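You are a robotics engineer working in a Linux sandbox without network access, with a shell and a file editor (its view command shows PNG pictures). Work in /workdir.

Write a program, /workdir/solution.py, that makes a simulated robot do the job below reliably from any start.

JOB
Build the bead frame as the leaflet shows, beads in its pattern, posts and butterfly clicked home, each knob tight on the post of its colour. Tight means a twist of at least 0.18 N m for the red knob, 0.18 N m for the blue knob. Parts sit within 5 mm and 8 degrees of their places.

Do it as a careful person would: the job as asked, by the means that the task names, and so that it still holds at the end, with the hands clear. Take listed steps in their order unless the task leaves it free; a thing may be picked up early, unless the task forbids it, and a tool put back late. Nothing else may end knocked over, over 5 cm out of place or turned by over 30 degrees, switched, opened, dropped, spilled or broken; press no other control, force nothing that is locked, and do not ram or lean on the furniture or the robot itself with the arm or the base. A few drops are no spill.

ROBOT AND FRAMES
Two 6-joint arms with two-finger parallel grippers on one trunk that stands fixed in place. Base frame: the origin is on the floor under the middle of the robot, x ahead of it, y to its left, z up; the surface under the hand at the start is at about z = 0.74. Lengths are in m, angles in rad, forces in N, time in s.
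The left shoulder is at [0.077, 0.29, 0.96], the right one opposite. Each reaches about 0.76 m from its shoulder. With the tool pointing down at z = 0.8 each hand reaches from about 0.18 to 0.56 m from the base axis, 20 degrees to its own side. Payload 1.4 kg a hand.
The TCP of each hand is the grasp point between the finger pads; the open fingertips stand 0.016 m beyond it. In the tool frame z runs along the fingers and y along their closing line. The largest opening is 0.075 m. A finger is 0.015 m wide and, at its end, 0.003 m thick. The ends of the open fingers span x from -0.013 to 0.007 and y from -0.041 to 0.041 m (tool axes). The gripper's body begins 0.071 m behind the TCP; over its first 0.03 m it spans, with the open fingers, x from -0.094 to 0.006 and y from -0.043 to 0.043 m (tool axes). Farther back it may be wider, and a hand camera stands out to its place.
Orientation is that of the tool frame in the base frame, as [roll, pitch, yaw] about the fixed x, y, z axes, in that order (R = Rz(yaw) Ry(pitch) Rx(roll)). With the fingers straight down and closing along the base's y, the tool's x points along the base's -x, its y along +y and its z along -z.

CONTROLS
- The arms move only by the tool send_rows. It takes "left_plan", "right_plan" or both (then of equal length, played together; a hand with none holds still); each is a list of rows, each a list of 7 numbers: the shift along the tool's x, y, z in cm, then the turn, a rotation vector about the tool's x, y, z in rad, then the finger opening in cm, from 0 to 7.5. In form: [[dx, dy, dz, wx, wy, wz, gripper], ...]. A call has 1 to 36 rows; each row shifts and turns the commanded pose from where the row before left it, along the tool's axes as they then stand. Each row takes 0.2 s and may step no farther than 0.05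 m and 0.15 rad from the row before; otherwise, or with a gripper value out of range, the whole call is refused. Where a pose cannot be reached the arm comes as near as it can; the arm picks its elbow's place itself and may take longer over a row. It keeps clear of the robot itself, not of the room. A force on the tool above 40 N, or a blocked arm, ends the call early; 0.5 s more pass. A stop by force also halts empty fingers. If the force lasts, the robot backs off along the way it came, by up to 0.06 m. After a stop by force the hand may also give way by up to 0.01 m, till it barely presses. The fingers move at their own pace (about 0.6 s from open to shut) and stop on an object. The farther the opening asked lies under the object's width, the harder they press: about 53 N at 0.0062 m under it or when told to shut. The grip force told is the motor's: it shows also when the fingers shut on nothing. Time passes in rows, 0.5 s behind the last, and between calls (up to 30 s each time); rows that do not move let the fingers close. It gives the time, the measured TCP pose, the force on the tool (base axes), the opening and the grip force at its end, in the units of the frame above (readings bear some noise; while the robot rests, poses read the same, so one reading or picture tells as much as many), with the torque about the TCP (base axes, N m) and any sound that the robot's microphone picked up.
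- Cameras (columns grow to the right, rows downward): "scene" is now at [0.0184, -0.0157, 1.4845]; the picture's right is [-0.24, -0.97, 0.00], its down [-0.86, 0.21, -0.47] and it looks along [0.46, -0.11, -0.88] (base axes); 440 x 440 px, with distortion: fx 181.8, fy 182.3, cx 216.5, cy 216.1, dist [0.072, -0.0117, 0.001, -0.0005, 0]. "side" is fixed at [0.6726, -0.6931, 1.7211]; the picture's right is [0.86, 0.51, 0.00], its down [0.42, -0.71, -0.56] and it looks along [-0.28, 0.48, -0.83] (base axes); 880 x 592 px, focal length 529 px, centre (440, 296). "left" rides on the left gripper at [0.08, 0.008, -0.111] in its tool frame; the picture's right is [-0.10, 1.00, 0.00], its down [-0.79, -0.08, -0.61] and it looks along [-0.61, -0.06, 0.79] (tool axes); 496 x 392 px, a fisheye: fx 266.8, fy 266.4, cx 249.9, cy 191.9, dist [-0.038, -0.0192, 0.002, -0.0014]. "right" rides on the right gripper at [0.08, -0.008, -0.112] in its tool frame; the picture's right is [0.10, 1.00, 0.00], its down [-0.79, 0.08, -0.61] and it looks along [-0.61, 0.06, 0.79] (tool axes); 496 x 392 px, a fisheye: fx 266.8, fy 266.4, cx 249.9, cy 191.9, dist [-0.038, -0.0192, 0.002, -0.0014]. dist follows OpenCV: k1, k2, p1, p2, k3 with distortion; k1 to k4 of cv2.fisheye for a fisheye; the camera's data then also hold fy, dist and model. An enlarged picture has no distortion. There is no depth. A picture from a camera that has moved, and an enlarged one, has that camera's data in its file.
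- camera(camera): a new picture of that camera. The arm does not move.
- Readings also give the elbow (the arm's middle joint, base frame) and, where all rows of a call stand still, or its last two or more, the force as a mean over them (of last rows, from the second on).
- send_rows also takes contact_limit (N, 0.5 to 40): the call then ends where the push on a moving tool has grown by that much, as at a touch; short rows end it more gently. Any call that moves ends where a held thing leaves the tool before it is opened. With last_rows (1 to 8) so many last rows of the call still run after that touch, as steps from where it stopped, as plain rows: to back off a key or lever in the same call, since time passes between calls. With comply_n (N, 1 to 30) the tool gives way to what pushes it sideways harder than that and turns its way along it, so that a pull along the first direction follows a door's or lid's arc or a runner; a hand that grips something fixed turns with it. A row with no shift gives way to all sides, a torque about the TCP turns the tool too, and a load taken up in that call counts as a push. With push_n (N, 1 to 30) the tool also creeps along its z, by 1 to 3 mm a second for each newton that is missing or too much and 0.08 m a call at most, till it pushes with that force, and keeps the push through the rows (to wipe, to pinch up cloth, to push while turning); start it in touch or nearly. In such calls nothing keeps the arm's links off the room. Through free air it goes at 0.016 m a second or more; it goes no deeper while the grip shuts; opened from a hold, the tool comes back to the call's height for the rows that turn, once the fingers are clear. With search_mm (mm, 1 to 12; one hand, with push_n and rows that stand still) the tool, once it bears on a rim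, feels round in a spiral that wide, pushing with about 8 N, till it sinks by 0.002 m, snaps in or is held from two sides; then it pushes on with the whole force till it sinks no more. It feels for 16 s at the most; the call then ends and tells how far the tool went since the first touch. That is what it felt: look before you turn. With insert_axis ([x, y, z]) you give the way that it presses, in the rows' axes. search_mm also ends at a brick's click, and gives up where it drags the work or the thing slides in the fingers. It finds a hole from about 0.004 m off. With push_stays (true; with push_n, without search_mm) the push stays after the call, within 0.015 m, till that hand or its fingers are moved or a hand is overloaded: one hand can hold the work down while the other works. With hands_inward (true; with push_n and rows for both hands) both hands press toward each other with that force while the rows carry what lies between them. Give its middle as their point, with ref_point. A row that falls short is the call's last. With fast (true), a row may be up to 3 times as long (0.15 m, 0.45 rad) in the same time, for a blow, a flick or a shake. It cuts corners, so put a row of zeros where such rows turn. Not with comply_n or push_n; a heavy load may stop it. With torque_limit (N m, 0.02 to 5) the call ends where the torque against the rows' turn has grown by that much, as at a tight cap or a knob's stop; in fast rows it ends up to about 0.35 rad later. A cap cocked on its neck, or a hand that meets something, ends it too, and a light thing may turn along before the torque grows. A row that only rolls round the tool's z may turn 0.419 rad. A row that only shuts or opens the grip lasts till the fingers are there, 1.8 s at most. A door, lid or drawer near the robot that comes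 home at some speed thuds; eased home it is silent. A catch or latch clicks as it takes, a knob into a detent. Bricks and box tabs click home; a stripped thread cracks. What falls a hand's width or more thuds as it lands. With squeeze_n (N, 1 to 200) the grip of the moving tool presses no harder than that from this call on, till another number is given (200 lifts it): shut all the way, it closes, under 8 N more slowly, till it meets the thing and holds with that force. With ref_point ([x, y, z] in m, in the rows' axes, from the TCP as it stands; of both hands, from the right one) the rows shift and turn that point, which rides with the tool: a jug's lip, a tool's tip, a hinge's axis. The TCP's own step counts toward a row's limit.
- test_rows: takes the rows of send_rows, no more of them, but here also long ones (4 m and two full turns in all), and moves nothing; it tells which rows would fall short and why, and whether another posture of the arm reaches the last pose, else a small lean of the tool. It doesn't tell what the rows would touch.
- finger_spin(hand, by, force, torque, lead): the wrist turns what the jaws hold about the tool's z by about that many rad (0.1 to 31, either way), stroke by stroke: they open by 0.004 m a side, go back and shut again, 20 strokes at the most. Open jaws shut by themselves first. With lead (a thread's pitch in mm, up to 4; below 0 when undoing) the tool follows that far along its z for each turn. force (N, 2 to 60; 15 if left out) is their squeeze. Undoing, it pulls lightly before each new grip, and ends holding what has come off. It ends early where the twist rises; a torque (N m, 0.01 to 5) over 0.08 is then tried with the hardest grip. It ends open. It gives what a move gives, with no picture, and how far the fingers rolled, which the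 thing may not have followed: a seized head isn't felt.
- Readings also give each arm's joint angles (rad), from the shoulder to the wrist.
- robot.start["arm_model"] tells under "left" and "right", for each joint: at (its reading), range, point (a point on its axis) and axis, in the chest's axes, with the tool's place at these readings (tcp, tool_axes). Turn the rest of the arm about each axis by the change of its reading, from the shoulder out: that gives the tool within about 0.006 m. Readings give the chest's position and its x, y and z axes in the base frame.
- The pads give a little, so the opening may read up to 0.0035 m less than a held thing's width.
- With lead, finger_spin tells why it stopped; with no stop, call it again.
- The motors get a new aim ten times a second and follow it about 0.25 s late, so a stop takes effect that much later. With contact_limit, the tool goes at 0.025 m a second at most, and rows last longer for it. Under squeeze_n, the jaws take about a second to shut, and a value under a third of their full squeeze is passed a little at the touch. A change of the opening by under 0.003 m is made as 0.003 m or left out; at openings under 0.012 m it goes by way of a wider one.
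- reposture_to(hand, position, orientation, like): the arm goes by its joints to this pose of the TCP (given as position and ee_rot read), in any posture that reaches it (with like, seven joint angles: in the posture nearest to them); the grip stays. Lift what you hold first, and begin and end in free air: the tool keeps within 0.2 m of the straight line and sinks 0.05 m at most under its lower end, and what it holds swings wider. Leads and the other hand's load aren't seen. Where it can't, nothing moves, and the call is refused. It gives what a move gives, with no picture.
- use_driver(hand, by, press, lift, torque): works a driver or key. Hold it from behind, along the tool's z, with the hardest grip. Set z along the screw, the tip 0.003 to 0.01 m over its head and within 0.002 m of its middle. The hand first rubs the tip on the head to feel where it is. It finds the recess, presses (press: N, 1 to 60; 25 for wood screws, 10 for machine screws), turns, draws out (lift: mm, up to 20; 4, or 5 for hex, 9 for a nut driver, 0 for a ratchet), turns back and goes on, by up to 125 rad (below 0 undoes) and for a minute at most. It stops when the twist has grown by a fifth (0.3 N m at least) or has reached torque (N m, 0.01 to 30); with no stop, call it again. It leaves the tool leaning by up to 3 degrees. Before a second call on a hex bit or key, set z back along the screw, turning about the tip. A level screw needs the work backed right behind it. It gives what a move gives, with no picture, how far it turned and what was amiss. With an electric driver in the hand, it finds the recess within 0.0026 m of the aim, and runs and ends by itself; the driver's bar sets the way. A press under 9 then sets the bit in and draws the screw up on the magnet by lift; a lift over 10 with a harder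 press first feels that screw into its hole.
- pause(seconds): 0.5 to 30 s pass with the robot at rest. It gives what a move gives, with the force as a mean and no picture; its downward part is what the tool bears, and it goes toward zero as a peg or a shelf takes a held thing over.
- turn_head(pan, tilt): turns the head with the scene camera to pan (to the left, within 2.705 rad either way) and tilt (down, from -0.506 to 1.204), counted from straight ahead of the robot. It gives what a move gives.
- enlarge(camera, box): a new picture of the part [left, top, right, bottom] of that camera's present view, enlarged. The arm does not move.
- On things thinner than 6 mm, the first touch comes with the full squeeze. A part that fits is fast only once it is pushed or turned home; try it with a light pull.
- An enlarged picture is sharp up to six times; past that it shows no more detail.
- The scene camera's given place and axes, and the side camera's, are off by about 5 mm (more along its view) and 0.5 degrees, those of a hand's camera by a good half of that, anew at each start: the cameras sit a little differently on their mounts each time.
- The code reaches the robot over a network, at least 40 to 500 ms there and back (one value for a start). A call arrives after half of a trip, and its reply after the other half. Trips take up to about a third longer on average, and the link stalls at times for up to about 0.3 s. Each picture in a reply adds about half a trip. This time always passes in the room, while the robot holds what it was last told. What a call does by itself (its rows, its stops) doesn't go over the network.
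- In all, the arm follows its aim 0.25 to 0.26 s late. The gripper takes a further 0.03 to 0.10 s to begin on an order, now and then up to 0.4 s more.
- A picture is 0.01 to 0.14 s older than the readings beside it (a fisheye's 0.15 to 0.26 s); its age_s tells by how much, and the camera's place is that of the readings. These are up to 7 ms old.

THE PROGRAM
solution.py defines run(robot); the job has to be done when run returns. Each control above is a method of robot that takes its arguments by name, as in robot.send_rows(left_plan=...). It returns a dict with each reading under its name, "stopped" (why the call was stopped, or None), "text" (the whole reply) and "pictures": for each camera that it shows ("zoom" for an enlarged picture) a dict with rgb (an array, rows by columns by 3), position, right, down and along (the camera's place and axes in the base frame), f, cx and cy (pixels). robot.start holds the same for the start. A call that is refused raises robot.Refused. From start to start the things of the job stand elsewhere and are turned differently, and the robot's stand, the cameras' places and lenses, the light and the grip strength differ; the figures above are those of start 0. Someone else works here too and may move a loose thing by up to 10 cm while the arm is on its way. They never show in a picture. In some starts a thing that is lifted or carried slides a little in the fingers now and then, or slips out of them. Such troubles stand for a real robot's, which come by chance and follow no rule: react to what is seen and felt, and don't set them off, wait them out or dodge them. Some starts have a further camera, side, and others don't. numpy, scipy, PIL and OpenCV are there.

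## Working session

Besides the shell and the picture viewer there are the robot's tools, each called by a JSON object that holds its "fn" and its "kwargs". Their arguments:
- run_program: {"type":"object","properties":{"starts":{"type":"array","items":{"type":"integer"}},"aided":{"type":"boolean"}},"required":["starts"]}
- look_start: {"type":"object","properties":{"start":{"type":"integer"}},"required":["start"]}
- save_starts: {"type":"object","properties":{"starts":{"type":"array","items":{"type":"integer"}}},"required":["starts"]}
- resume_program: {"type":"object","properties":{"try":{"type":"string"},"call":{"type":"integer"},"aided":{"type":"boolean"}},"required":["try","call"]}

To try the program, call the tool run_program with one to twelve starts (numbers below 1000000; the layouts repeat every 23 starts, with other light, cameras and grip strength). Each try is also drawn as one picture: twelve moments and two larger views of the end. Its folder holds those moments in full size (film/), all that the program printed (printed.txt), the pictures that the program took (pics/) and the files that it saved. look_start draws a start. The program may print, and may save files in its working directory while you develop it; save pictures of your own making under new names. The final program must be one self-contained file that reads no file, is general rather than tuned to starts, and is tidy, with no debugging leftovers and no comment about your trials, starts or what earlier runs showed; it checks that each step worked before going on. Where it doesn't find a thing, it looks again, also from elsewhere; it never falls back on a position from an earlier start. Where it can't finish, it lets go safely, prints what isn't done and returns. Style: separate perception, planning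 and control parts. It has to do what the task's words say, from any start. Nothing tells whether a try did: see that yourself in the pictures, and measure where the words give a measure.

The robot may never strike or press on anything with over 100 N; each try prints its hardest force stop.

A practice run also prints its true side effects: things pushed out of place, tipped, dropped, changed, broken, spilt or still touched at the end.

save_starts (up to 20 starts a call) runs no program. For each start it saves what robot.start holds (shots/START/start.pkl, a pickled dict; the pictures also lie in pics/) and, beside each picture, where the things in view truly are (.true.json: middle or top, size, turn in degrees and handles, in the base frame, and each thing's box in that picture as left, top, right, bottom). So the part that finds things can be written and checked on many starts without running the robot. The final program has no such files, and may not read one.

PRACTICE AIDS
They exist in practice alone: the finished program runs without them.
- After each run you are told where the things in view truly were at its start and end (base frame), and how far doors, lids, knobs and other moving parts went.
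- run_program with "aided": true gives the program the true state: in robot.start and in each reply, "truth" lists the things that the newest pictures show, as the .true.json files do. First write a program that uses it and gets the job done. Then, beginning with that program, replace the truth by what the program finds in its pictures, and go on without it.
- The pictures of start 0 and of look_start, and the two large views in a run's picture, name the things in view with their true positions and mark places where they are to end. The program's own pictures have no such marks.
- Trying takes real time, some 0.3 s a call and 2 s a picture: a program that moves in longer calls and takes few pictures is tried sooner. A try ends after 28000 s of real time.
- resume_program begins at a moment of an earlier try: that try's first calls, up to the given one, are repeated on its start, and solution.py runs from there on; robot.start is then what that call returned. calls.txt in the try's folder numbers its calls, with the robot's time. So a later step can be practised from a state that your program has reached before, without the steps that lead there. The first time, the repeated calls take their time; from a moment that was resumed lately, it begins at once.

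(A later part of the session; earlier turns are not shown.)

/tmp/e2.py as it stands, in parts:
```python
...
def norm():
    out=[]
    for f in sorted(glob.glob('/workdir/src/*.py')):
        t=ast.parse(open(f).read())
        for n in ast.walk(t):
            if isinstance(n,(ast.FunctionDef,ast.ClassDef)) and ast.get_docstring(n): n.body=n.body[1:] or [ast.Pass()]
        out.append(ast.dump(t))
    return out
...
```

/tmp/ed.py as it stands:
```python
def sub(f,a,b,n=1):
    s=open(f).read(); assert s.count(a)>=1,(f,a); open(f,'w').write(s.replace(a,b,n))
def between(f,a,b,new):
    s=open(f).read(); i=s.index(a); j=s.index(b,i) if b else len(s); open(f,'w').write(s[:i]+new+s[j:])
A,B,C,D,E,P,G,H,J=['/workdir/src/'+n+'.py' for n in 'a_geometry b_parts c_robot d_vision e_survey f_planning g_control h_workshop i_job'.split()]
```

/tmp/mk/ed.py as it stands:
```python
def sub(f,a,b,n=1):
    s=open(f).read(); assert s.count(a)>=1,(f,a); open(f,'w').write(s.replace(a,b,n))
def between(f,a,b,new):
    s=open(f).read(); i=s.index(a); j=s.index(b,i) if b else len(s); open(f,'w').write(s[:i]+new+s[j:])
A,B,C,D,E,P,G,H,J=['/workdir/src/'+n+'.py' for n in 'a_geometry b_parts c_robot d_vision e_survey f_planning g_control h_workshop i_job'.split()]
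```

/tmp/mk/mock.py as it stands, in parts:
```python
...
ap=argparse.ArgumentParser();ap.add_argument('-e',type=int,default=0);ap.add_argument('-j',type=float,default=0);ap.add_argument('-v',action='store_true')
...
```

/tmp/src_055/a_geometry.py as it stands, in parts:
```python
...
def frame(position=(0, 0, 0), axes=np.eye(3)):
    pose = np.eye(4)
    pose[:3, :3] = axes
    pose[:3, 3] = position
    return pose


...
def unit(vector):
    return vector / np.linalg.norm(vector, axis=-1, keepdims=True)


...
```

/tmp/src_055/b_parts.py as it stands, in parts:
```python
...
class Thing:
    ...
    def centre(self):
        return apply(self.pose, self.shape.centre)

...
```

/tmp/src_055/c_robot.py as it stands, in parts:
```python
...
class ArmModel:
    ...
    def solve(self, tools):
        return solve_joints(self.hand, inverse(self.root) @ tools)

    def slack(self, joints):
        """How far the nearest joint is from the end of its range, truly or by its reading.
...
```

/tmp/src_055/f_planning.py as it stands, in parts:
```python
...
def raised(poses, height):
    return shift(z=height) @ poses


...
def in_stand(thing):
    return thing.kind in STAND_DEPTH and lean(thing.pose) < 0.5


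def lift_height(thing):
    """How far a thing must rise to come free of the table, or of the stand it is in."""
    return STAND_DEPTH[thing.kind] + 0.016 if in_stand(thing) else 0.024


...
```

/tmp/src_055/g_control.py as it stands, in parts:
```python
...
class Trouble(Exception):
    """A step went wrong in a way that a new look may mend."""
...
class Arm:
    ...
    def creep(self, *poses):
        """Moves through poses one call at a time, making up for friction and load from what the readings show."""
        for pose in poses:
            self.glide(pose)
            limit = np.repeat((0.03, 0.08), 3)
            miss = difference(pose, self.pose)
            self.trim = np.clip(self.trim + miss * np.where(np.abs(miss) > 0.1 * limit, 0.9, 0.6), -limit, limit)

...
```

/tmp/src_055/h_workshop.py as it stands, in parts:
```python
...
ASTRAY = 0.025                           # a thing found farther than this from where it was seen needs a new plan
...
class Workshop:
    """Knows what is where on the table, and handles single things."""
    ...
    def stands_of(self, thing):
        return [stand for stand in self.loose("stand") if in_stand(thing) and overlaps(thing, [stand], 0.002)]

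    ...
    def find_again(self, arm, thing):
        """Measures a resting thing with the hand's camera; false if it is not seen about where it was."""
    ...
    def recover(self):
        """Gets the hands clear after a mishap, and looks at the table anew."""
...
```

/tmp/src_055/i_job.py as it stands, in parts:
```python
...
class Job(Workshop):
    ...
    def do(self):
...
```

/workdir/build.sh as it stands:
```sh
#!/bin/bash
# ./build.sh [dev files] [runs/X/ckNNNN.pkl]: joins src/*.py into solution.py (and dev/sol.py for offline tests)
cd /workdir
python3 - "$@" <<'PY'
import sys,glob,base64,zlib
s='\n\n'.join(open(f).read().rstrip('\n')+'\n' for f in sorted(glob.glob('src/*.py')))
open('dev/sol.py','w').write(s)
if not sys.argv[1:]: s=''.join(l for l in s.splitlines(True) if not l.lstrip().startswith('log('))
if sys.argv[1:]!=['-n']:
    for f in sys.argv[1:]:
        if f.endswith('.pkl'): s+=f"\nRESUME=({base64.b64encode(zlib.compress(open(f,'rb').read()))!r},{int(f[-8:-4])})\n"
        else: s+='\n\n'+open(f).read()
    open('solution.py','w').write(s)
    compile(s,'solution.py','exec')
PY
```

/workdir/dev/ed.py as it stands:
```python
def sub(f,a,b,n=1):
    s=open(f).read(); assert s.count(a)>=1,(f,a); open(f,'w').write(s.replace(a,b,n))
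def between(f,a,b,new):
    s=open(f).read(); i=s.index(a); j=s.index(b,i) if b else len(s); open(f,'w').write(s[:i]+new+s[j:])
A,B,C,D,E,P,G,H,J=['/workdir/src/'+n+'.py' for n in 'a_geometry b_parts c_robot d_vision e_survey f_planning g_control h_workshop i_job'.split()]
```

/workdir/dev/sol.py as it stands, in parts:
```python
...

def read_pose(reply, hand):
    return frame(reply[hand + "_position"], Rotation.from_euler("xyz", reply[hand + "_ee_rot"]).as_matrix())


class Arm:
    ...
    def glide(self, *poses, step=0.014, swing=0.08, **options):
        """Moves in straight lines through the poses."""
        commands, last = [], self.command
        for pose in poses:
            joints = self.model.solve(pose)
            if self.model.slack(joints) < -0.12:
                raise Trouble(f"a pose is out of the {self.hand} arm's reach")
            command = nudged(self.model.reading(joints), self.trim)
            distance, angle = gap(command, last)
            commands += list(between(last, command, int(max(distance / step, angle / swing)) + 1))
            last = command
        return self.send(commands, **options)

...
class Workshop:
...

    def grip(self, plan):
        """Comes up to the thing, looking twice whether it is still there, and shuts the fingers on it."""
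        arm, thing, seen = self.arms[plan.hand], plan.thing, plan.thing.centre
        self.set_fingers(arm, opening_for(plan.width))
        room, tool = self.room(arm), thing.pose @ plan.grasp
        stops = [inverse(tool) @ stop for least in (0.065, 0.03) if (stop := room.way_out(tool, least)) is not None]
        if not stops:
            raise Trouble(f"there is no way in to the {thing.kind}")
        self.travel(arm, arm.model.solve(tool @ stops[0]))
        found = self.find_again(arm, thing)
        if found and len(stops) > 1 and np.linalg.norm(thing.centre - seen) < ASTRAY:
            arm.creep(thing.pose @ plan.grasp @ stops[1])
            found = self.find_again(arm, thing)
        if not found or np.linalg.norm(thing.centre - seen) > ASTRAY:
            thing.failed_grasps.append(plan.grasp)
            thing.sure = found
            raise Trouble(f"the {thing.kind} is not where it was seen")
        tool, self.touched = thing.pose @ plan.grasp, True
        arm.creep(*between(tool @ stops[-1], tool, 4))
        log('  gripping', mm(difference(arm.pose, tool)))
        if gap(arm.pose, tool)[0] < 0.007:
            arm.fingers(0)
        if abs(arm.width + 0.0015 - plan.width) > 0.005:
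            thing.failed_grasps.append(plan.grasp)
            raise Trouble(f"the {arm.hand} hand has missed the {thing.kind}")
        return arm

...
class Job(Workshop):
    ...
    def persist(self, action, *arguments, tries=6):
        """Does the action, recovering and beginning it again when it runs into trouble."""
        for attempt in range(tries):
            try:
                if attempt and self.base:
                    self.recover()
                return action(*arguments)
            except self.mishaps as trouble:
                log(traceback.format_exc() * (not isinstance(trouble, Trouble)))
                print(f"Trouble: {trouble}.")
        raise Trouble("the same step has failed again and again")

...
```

View /tmp/m1.png

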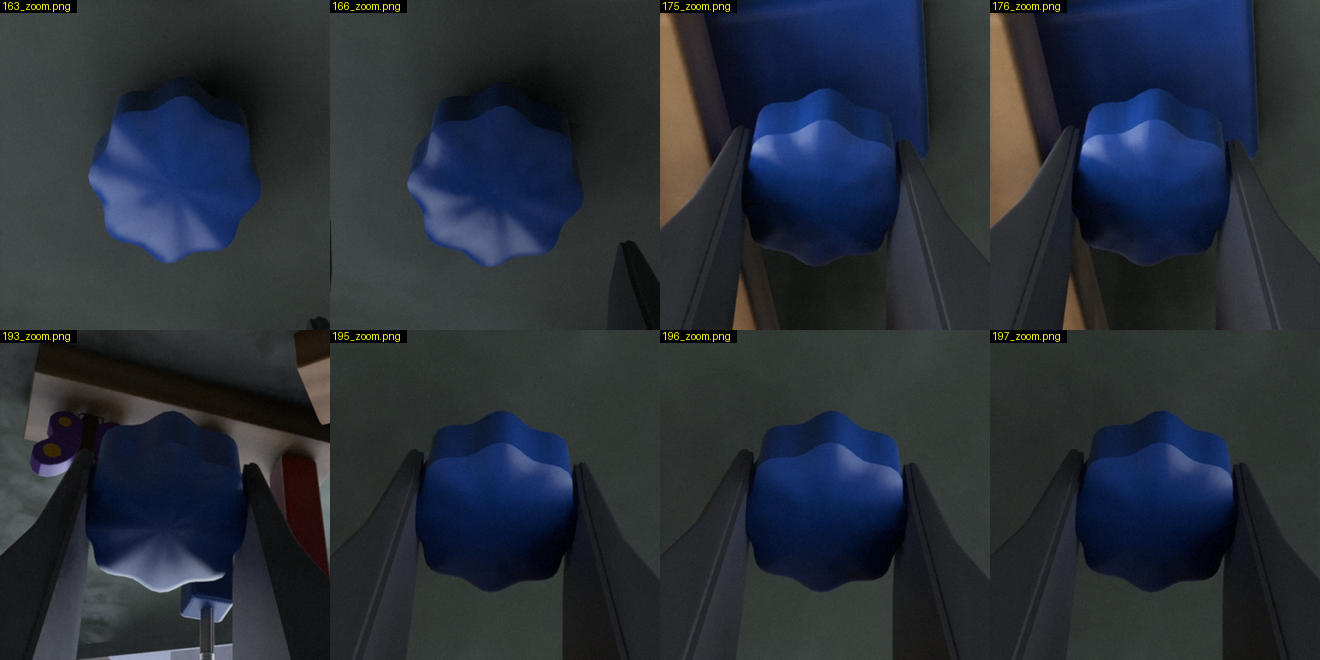

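```bash
cd /workdir/dev && cat > /tmp/e1.py <<'E'
from ed import *
sub(G, '''def read_pose(reply, hand):''', '''class Misjudged(Trouble):
    """A close look has shown that a plan does not hold; nothing has been touched, so a new plan will do."""


def read_pose(reply, hand):''')
sub(G, '''        commands, last = [], self.command
        for pose in poses:
            joints = self.model.solve(pose)
            if self.model.slack(joints) < -0.12:''', '''        commands, last, least = [], self.command, min(-0.12, self.model.slack(self.joints) - 0.03)
        for pose in poses:
            joints = self.model.solve(pose)
            if self.model.slack(joints) < least:''')
sub(H, '''    def grip(self, plan):''', '''    def confirm(self, plan, seen, stops):
        """Looks whether the thing is still about where it was seen, and whether the grasp is within reach there."""
        arm, thing = self.arms[plan.hand], plan.thing
        found = self.find_again(arm, thing)
        if not found or np.linalg.norm(thing.centre - seen) > ASTRAY:
            thing.failed_grasps.append(plan.grasp)
            thing.sure = found
            raise Trouble(f"the {thing.kind} is not where it was seen")
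        tool = thing.pose @ plan.grasp
        if arm.model.slack(arm.model.solve(np.array([tool, raised(tool, lift_height(thing)), tool @ stops[-1]]))).min() < -0.02:
            log('  misjudged', mm(np.r_[thing.centre - seen, 0, 0, 0]))
            raise Misjudged(f"the {thing.kind} lies beyond the reach of that grasp")

    def grip(self, plan):''')
sub(H, '''        found = self.find_again(arm, thing)
        if found and len(stops) > 1 and np.linalg.norm(thing.centre - seen) < ASTRAY:
            arm.creep(thing.pose @ plan.grasp @ stops[1])
            found = self.find_again(arm, thing)
        if not found or np.linalg.norm(thing.centre - seen) > ASTRAY:
            thing.failed_grasps.append(plan.grasp)
            thing.sure = found
            raise Trouble(f"the {thing.kind} is not where it was seen")
        tool, self.touched''', '''        self.confirm(plan, seen, stops)
        if len(stops) > 1:
            arm.creep(thing.pose @ plan.grasp @ stops[1])
            self.confirm(plan, seen, stops)
        tool, self.touched''')
sub(J, '''        for attempt in range(tries):
            try:
                if attempt and self.base:
                    self.recover()
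                return action(*arguments)
            except self.mishaps as trouble:
''', '''        upset = False
        for _ in range(tries):
            try:
                if upset and self.base:
                    self.recover()
                return action(*arguments)
            except self.mishaps as trouble:
                upset = not isinstance(trouble, Misjudged)
''')
E
PYTHONPATH=.:$PYTHONPATH python3 /tmp/e1.py && cd .. && ./build.sh -n && awk 'length>126 && !/log\(/ {print FILENAME": "length}' src/*.py; sed -n 1,200p dev/mock.py | cut -c1-200 | head -120
```

```text
src/h_workshop.py: 128
"""kinematic mock of the whole job: mock.py [-e SEED] [-j JITTER] [-v] layouts"""
from scenes import *
import sol,argparse,traceback,builtins
ap=argparse.ArgumentParser();ap.add_argument('-e',type=int,default=0);ap.add_argument('-j',type=float,default=0);ap.add_argument('-v',action='store_true')
ap.add_argument('-m',type=int,default=0);ap.add_argument('-n',default='');ap.add_argument('-q',action='store_true');ap.add_argument('-r',action='store_true');ap.add_argument('-d',default='');ap.add_ar
PAT=[['ball','cube','drum'],['drum','ball','cube'],['cube','drum','ball']]
START=pickle.load(open('/workdir/shots/0/start.pkl','rb'));OUT=[];sol.log=lambda *a:None;sol.mm=lambda d:'';sol.traceback=traceback
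class R:
    start=START
    class Refused(Exception): pass
def say(*a):
    s=' '.join(map(str,a));OUT.append('!'+s.replace('Trouble: ',''))
sol.print=say
def send(s,commands,**o):
    s.command=s.reading=commands[-1];s.width=s.opening if s.opening else getattr(s,'next_width',0)
    if s.load: s.load.thing.pose=s.pose@s.load.pose
    return {'stopped':None,s.hand+'_moment':[0,0,1]}
Arm.send=send
def seen(w,name,solids,pose,others):
    if name=='scene': return 99
    c=w.cameras;cam=c.pose(name);P=apply(pose,np.vstack([s.bounds for s in solids]));ray=unit(unit(P-cam[:3,3]).mean(0))
    half=np.clip(np.arccos((unit(P-cam[:3,3])@ray).min())*.8+.014/np.linalg.norm(P.mean(0)-cam[:3,3]),42/267,196/267)
    x=unit(np.cross(cam[:3,1],ray));ax=np.c_[x,np.cross(ray,x),ray]
    v=View(np.zeros((496,496,3)),248/np.tan(half),(248,248),frame(cam[:3,3],ax),c.blinds(name));o=outline(v,[(pose,s) for s in solids],others+v.blinds)[0]
    return int((unit(o-cam[:3,3])@cam[:3,2]>np.cos(60*DEG)).sum()/1.5) if len(o) else 0
def measure(w,name,solids,pose,others,*a,**k):
    n=seen(w,name,solids,pose,others)
    k=next((k for k,s in SHAPES.items() if solids[0] is s.solids[0]),'?')
    if n<10 and sys._getframe(2).f_code.co_name!='aim_at_rod': OUT.append(f'(blind {k} {sys._getframe(2).f_code.co_name})')
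    return pose if n>=10 else None
Workshop.measure=measure;Workshop.refine=lambda w,name,solids,pose,*a,**k:pose
Workshop.hangs=lambda *a:False;R.pause=lambda **k:None;Workshop.head_views=lambda w,t:[1];Workshop.calibrate=lambda w,n:None
Workshop.look_again=lambda w:[w.park(a) for a in w.arms.values()]
def desc(p):
    t0=p.thing.pose@p.grasp;return f"{p.thing.kind.split()[-1][:4]}:{p.hand[0].upper()}{np.degrees(np.arccos(-t0[2,2])):.0f}"
_take=Workshop.take
def take(w,p): w.arms[p.hand].next_width=p.width-.0015;OUT.append(desc(p));return _take(w,p)
Workshop.take=take
_put=Workshop.put_down
def put(w,a,p): OUT.append(f'~({p[0,3]:.2f},{p[1,3]:.2f},{lean(p)/DEG:.0f})');return _put(w,a,p)
Workshop.put_down=put
_dn=Workshop.rake_into_reach
def dn(w,t):
    for a in w.arms.values(): a.next_width=a.next_width if a.load else 0
    OUT.append(f'DRAG {t.kind} r{reaches(w.models,t.centre).min():.3f}');return _dn(w,t)
Workshop.rake_into_reach=dn
def bear(w,aim,height,force=5): aim.arm.glide(aim.tool(max(height,aim.step.short)))
Job.bear_down=bear;Job.lay_on=Job.plug_in;Job.click_home=Workshop.make_sure=lambda *a:True;Job.reclaim=lambda *a:None
def screw(w,arm,step):
    for _ in range(2): w.grip_knob(arm,step.part);T=stroke(arm.model,step.part,arm.pose,-1);arm.glide(*T[::2])
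    if len(T)<40: OUT.append(f'!short stroke {len(T)}')
    arm.fingers(.05);w.back_away(arm,.03);step.part.seat=step.seat;w.set_base(w.base.pose)
Job.screw_tight=screw
_go=Workshop.go
def go(w,arm,j):
    t=time.time();_go(w,arm,j)
    if time.time()-t>5: OUT.append(f'(slow path {time.time()-t:.0f})')
Workshop.go=go
def drop(w,kind,rng):
    """lays a loose part of this kind down somewhere near its way"""
    t=w.loose(kind)[0];fl=Floor(w.others(t),w.table)
    for _ in range(500):
        u=rng.uniform();p=flat(*(u*t.centre[:2]+(1-u)*w.base.pose[:2,3]+rng.normal(size=2)*.04),rng.uniform(0,7))@t.shape.rests[rng.integers(len(t.shape.rests)>1,len(t.shape.rests))]
        r,e=fl.room(t.shape,p[None])
        if r.min()>.006 and e[0]>0: t.pose=p;OUT.append(f'DROP {kind} {t.centre[:2].round(2)} {lean(p)/DEG:.0f}');return
def mock(s):
    OUT.clear();rng=np.random.default_rng([s,A.e]);w=Job(R);t0=time.time()
    for h,a in w.arms.items():
        e=ArmModel.EXPECTED.copy()
        if A.e: e[:6]=np.clip(rng.normal(size=6),-2,2)*np.array([.3,.3,.4,2.6,1.5,1.8])*DEG
        if A.r: e=next((v[h] for k,v in list(pickle.load(open('/tmp/errs.pkl','rb')).items())[::-1] if k%23==s),e)
        if A.j4 is not None: e[3]=A.j4*DEG
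        a.model.set_errors(e);a.reading=a.command=a.model.reading(PARKED.copy())
    def survey():
        w.things,w.table=scene(s);w.pattern=PAT;w.base=w.loose('base')[0]
        if A.j:
            d=frame(np.r_[rng.normal(size=2)*A.j*(0.5,1),0])
            for t in w.things: t.pose=d@t.pose
            w.table=w.table+d[:2,3]
        for t in rng.permutation([t for t in w.things if t.kind not in ('stand','leaflet') and not in_stand(t)])[:A.m]:
            fl=Floor(w.others(t),w.table)
            for _ in range(100):
                a=rng.uniform(0,7);p=shift(*rng.uniform(.04,.1)*np.array([np.cos(a),np.sin(a)]))@t.pose;r,e=fl.room(t.shape,p[None])
                if r.min()>.012 and e[0]>0.01: t.pose=p;OUT.append(f'MOVED {t.kind} {t.centre[:2].round(2)}');break
        if A.n:
            k,x,y,yaw=A.n.split(',');t=w.loose(k)[0];t.pose=flat(float(x),float(y),float(yaw)*DEG)
            for o in w.others(t):
                if Floor([o],w.table).distances_to(t.shape,t.pose[None]).min()<.005: print('overlaps',o.kind)
    w.survey=survey
    if A.q:
        _bb=w.build
        def quick(step):
            if any(step.kind.endswith(k) for k in A.d.split(',')) and len(w.loose(step.kind))==1: return _bb(step)
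            t=min(w.loose(step.kind),key=lambda t:-reaches(w.models,t.centre).min());t.seat=step.seat;step.part=t;w.set_base(w.base.pose)
        w.build=quick
    if A.d:
        _b=w.build;todo=A.d.split(',')
        def build(step):
            k=next((k for k in todo if step.kind.endswith(k)),None)
            if k and len(w.loose(step.kind))==1: todo.remove(k);drop(w,step.kind,rng)
            try: _b(step)
            except Trouble:
                if A.q and step.setbacks>-1 and (n:=OUT.count('X'))>=0:
                    OUT.append(str(sys.exc_info()[1])[:40]);OUT.append('X');w.recover()
                    if n%2==1: arm=w.holder();t=arm.load.thing if arm else w.loose(step.kind)[0];[setattr(a,'load',None) for a in w.arms.values()];t.seat=step.seat;w.set_base(w.base.pose);OUT.append('
                raise
        w.build=build
    ok='OK'
    try: w.do()
    except Trouble: ok='FAILED at '+(w.steps[w.done].kind if w.steps else '')
    if A.v: print(' '.join(OUT))
    odd=[o for o in OUT if o[0] in '!(D'];odd=[f'{o} x{odd.count(o)}' if odd.count(o)>1 else o for o in dict.fromkeys(odd)]
    print(s,ok,[round(m.shift[0]*1000) for m in w.models.values()],f"site({w.base.pose[0,3]:.2f},{w.base.pose[1,3]:.2f},{heading(w.base.pose)/DEG:.0f})",'moves',sum(o[0]=='~' for o in OUT),odd,f'{time
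    return w
if __name__=='__main__':
    for s in A.L or range(23): mock(s)
```

```bash
cd /workdir/dev && cat > /tmp/e2.py <<'E'
from ed import *
sub(H, '''        tool = thing.pose @ plan.grasp
        if arm.model.slack(arm.model.solve(np.array([tool, raised(tool, lift_height(thing)), tool @ stops[-1]]))).min() < -0.02:
''', '''        tool = thing.pose @ plan.grasp
        needed = np.array([tool @ stops[-1], tool, raised(tool, lift_height(thing))])
        if arm.model.slack(arm.model.solve(needed)).min() < -0.02:
''')
s=open('mock.py').read()
s=s.replace("ap.add_argument('-m',", "ap.add_argument('-b',type=float,default=0);ap.add_argument('-m',")
s=s.replace("def drop(w,kind,rng):", '''_fa=Workshop.find_again
def fa(w,arm,t):
    if A.b and t.seat is None and in_stand(t) and t.kind!='rod' and not getattr(t,'met',False):
        t.met=True;t.pose=frame(np.r_[unit(t.centre[:2])*A.b,0])@t.pose
        for st in w.stands_of(t):
            if not getattr(st,'met',False): st.met=True;st.pose=frame(np.r_[unit(t.centre[:2])*A.b,0])@st.pose
    return _fa(w,arm,t)
Workshop.find_again=fa
def drop(w,kind,rng):''')
open('mock.py','w').write(s)
E
PYTHONPATH=.:$PYTHONPATH python3 /tmp/e2.py && cd .. && ./build.sh -n && cd dev && (PYTHONPATH=.:$PYTHONPATH timeout 500 python3 mock.py -r -v -b 0.02 8 2 > /tmp/ma.txt 2>&1 & PYTHONPATH=.:$PYTHONPATH timeout 500 python3 mock.py -r -b 0.02 1 6 7 12 > /tmp/mb.txt 2>&1; wait; cat /tmp/ma.txt /tmp/mb.txt)
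```

```text
base:R10 ~(0.33,-0.34,0) rod:R0 rod:R10 rod:R15 ball:R5 cube:R5 drum:R5 drum:R10 ball:R5 cube:R5 cube:R40 drum:R55 ball:R15 post:R30 post:R40 !the blue post lies beyond the reach of that grasp. post:R45 ~(0.28,-0.58,0) post:R0 (blind blue post find_again) rail:R10 knob:R10 ~(0.28,-0.04,0) knob:R0 knob:R0 butt:R50 !the butterfly lies beyond the reach of that grasp. butt:R55 ~(0.30,-0.58,0) butt:R10
8 OK [6, 1] site(0.33,-0.34,90) moves 4 ['!the blue post lies beyond the reach of that grasp.', '(blind blue post find_again)', '!the butterfly lies beyond the reach of that grasp.'] 34s
base:R0 ~(0.38,-0.31,0) rod:R20 rod:R25 rod:R30 ball:R5 cube:R10 drum:R15 drum:R5 ball:R10 cube:R25 cube:L55 drum:R20 ball:R40 post:R15 post:R20 !the blue post lies beyond the reach of that grasp. post:R25 rail:R5 knob:R0 knob:R25 ~(0.36,-0.06,0) knob:R0 butt:R30 ~(0.34,-0.58,0) butt:R5
2 OK [-2, 10] site(0.38,-0.31,-90) moves 3 ['!the blue post lies beyond the reach of that grasp.'] 30s
1 OK [11, 10] site(0.34,0.02,90) moves 5 ['DRAG drum r0.699', '!the blue post lies beyond the reach of that grasp.', '(blind base sight)', '!the butterfly lies beyond the reach of that grasp.'] 31s
6 OK [-17, 7] site(0.33,0.04,-90) moves 6 ['!the red post lies beyond the reach of that grasp.'] 33s
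7 OK [4, 9] site(0.34,-0.34,-105) moves 6 ['(blind rod check_load) x2', '!the butterfly lies beyond the reach of that grasp.'] 32s
12 OK [19, -12] site(0.34,-0.02,90) moves 5 ['!the butterfly lies beyond the reach of that grasp.'] 25s
```

```bash
cd /workdir && ./build.sh && awk 'length>126' solution.py | wc -l && cp solution.py /tmp/clean_056.py && rm -rf /tmp/src_056 && cp -r src /tmp/src_056
```

```text
0
```

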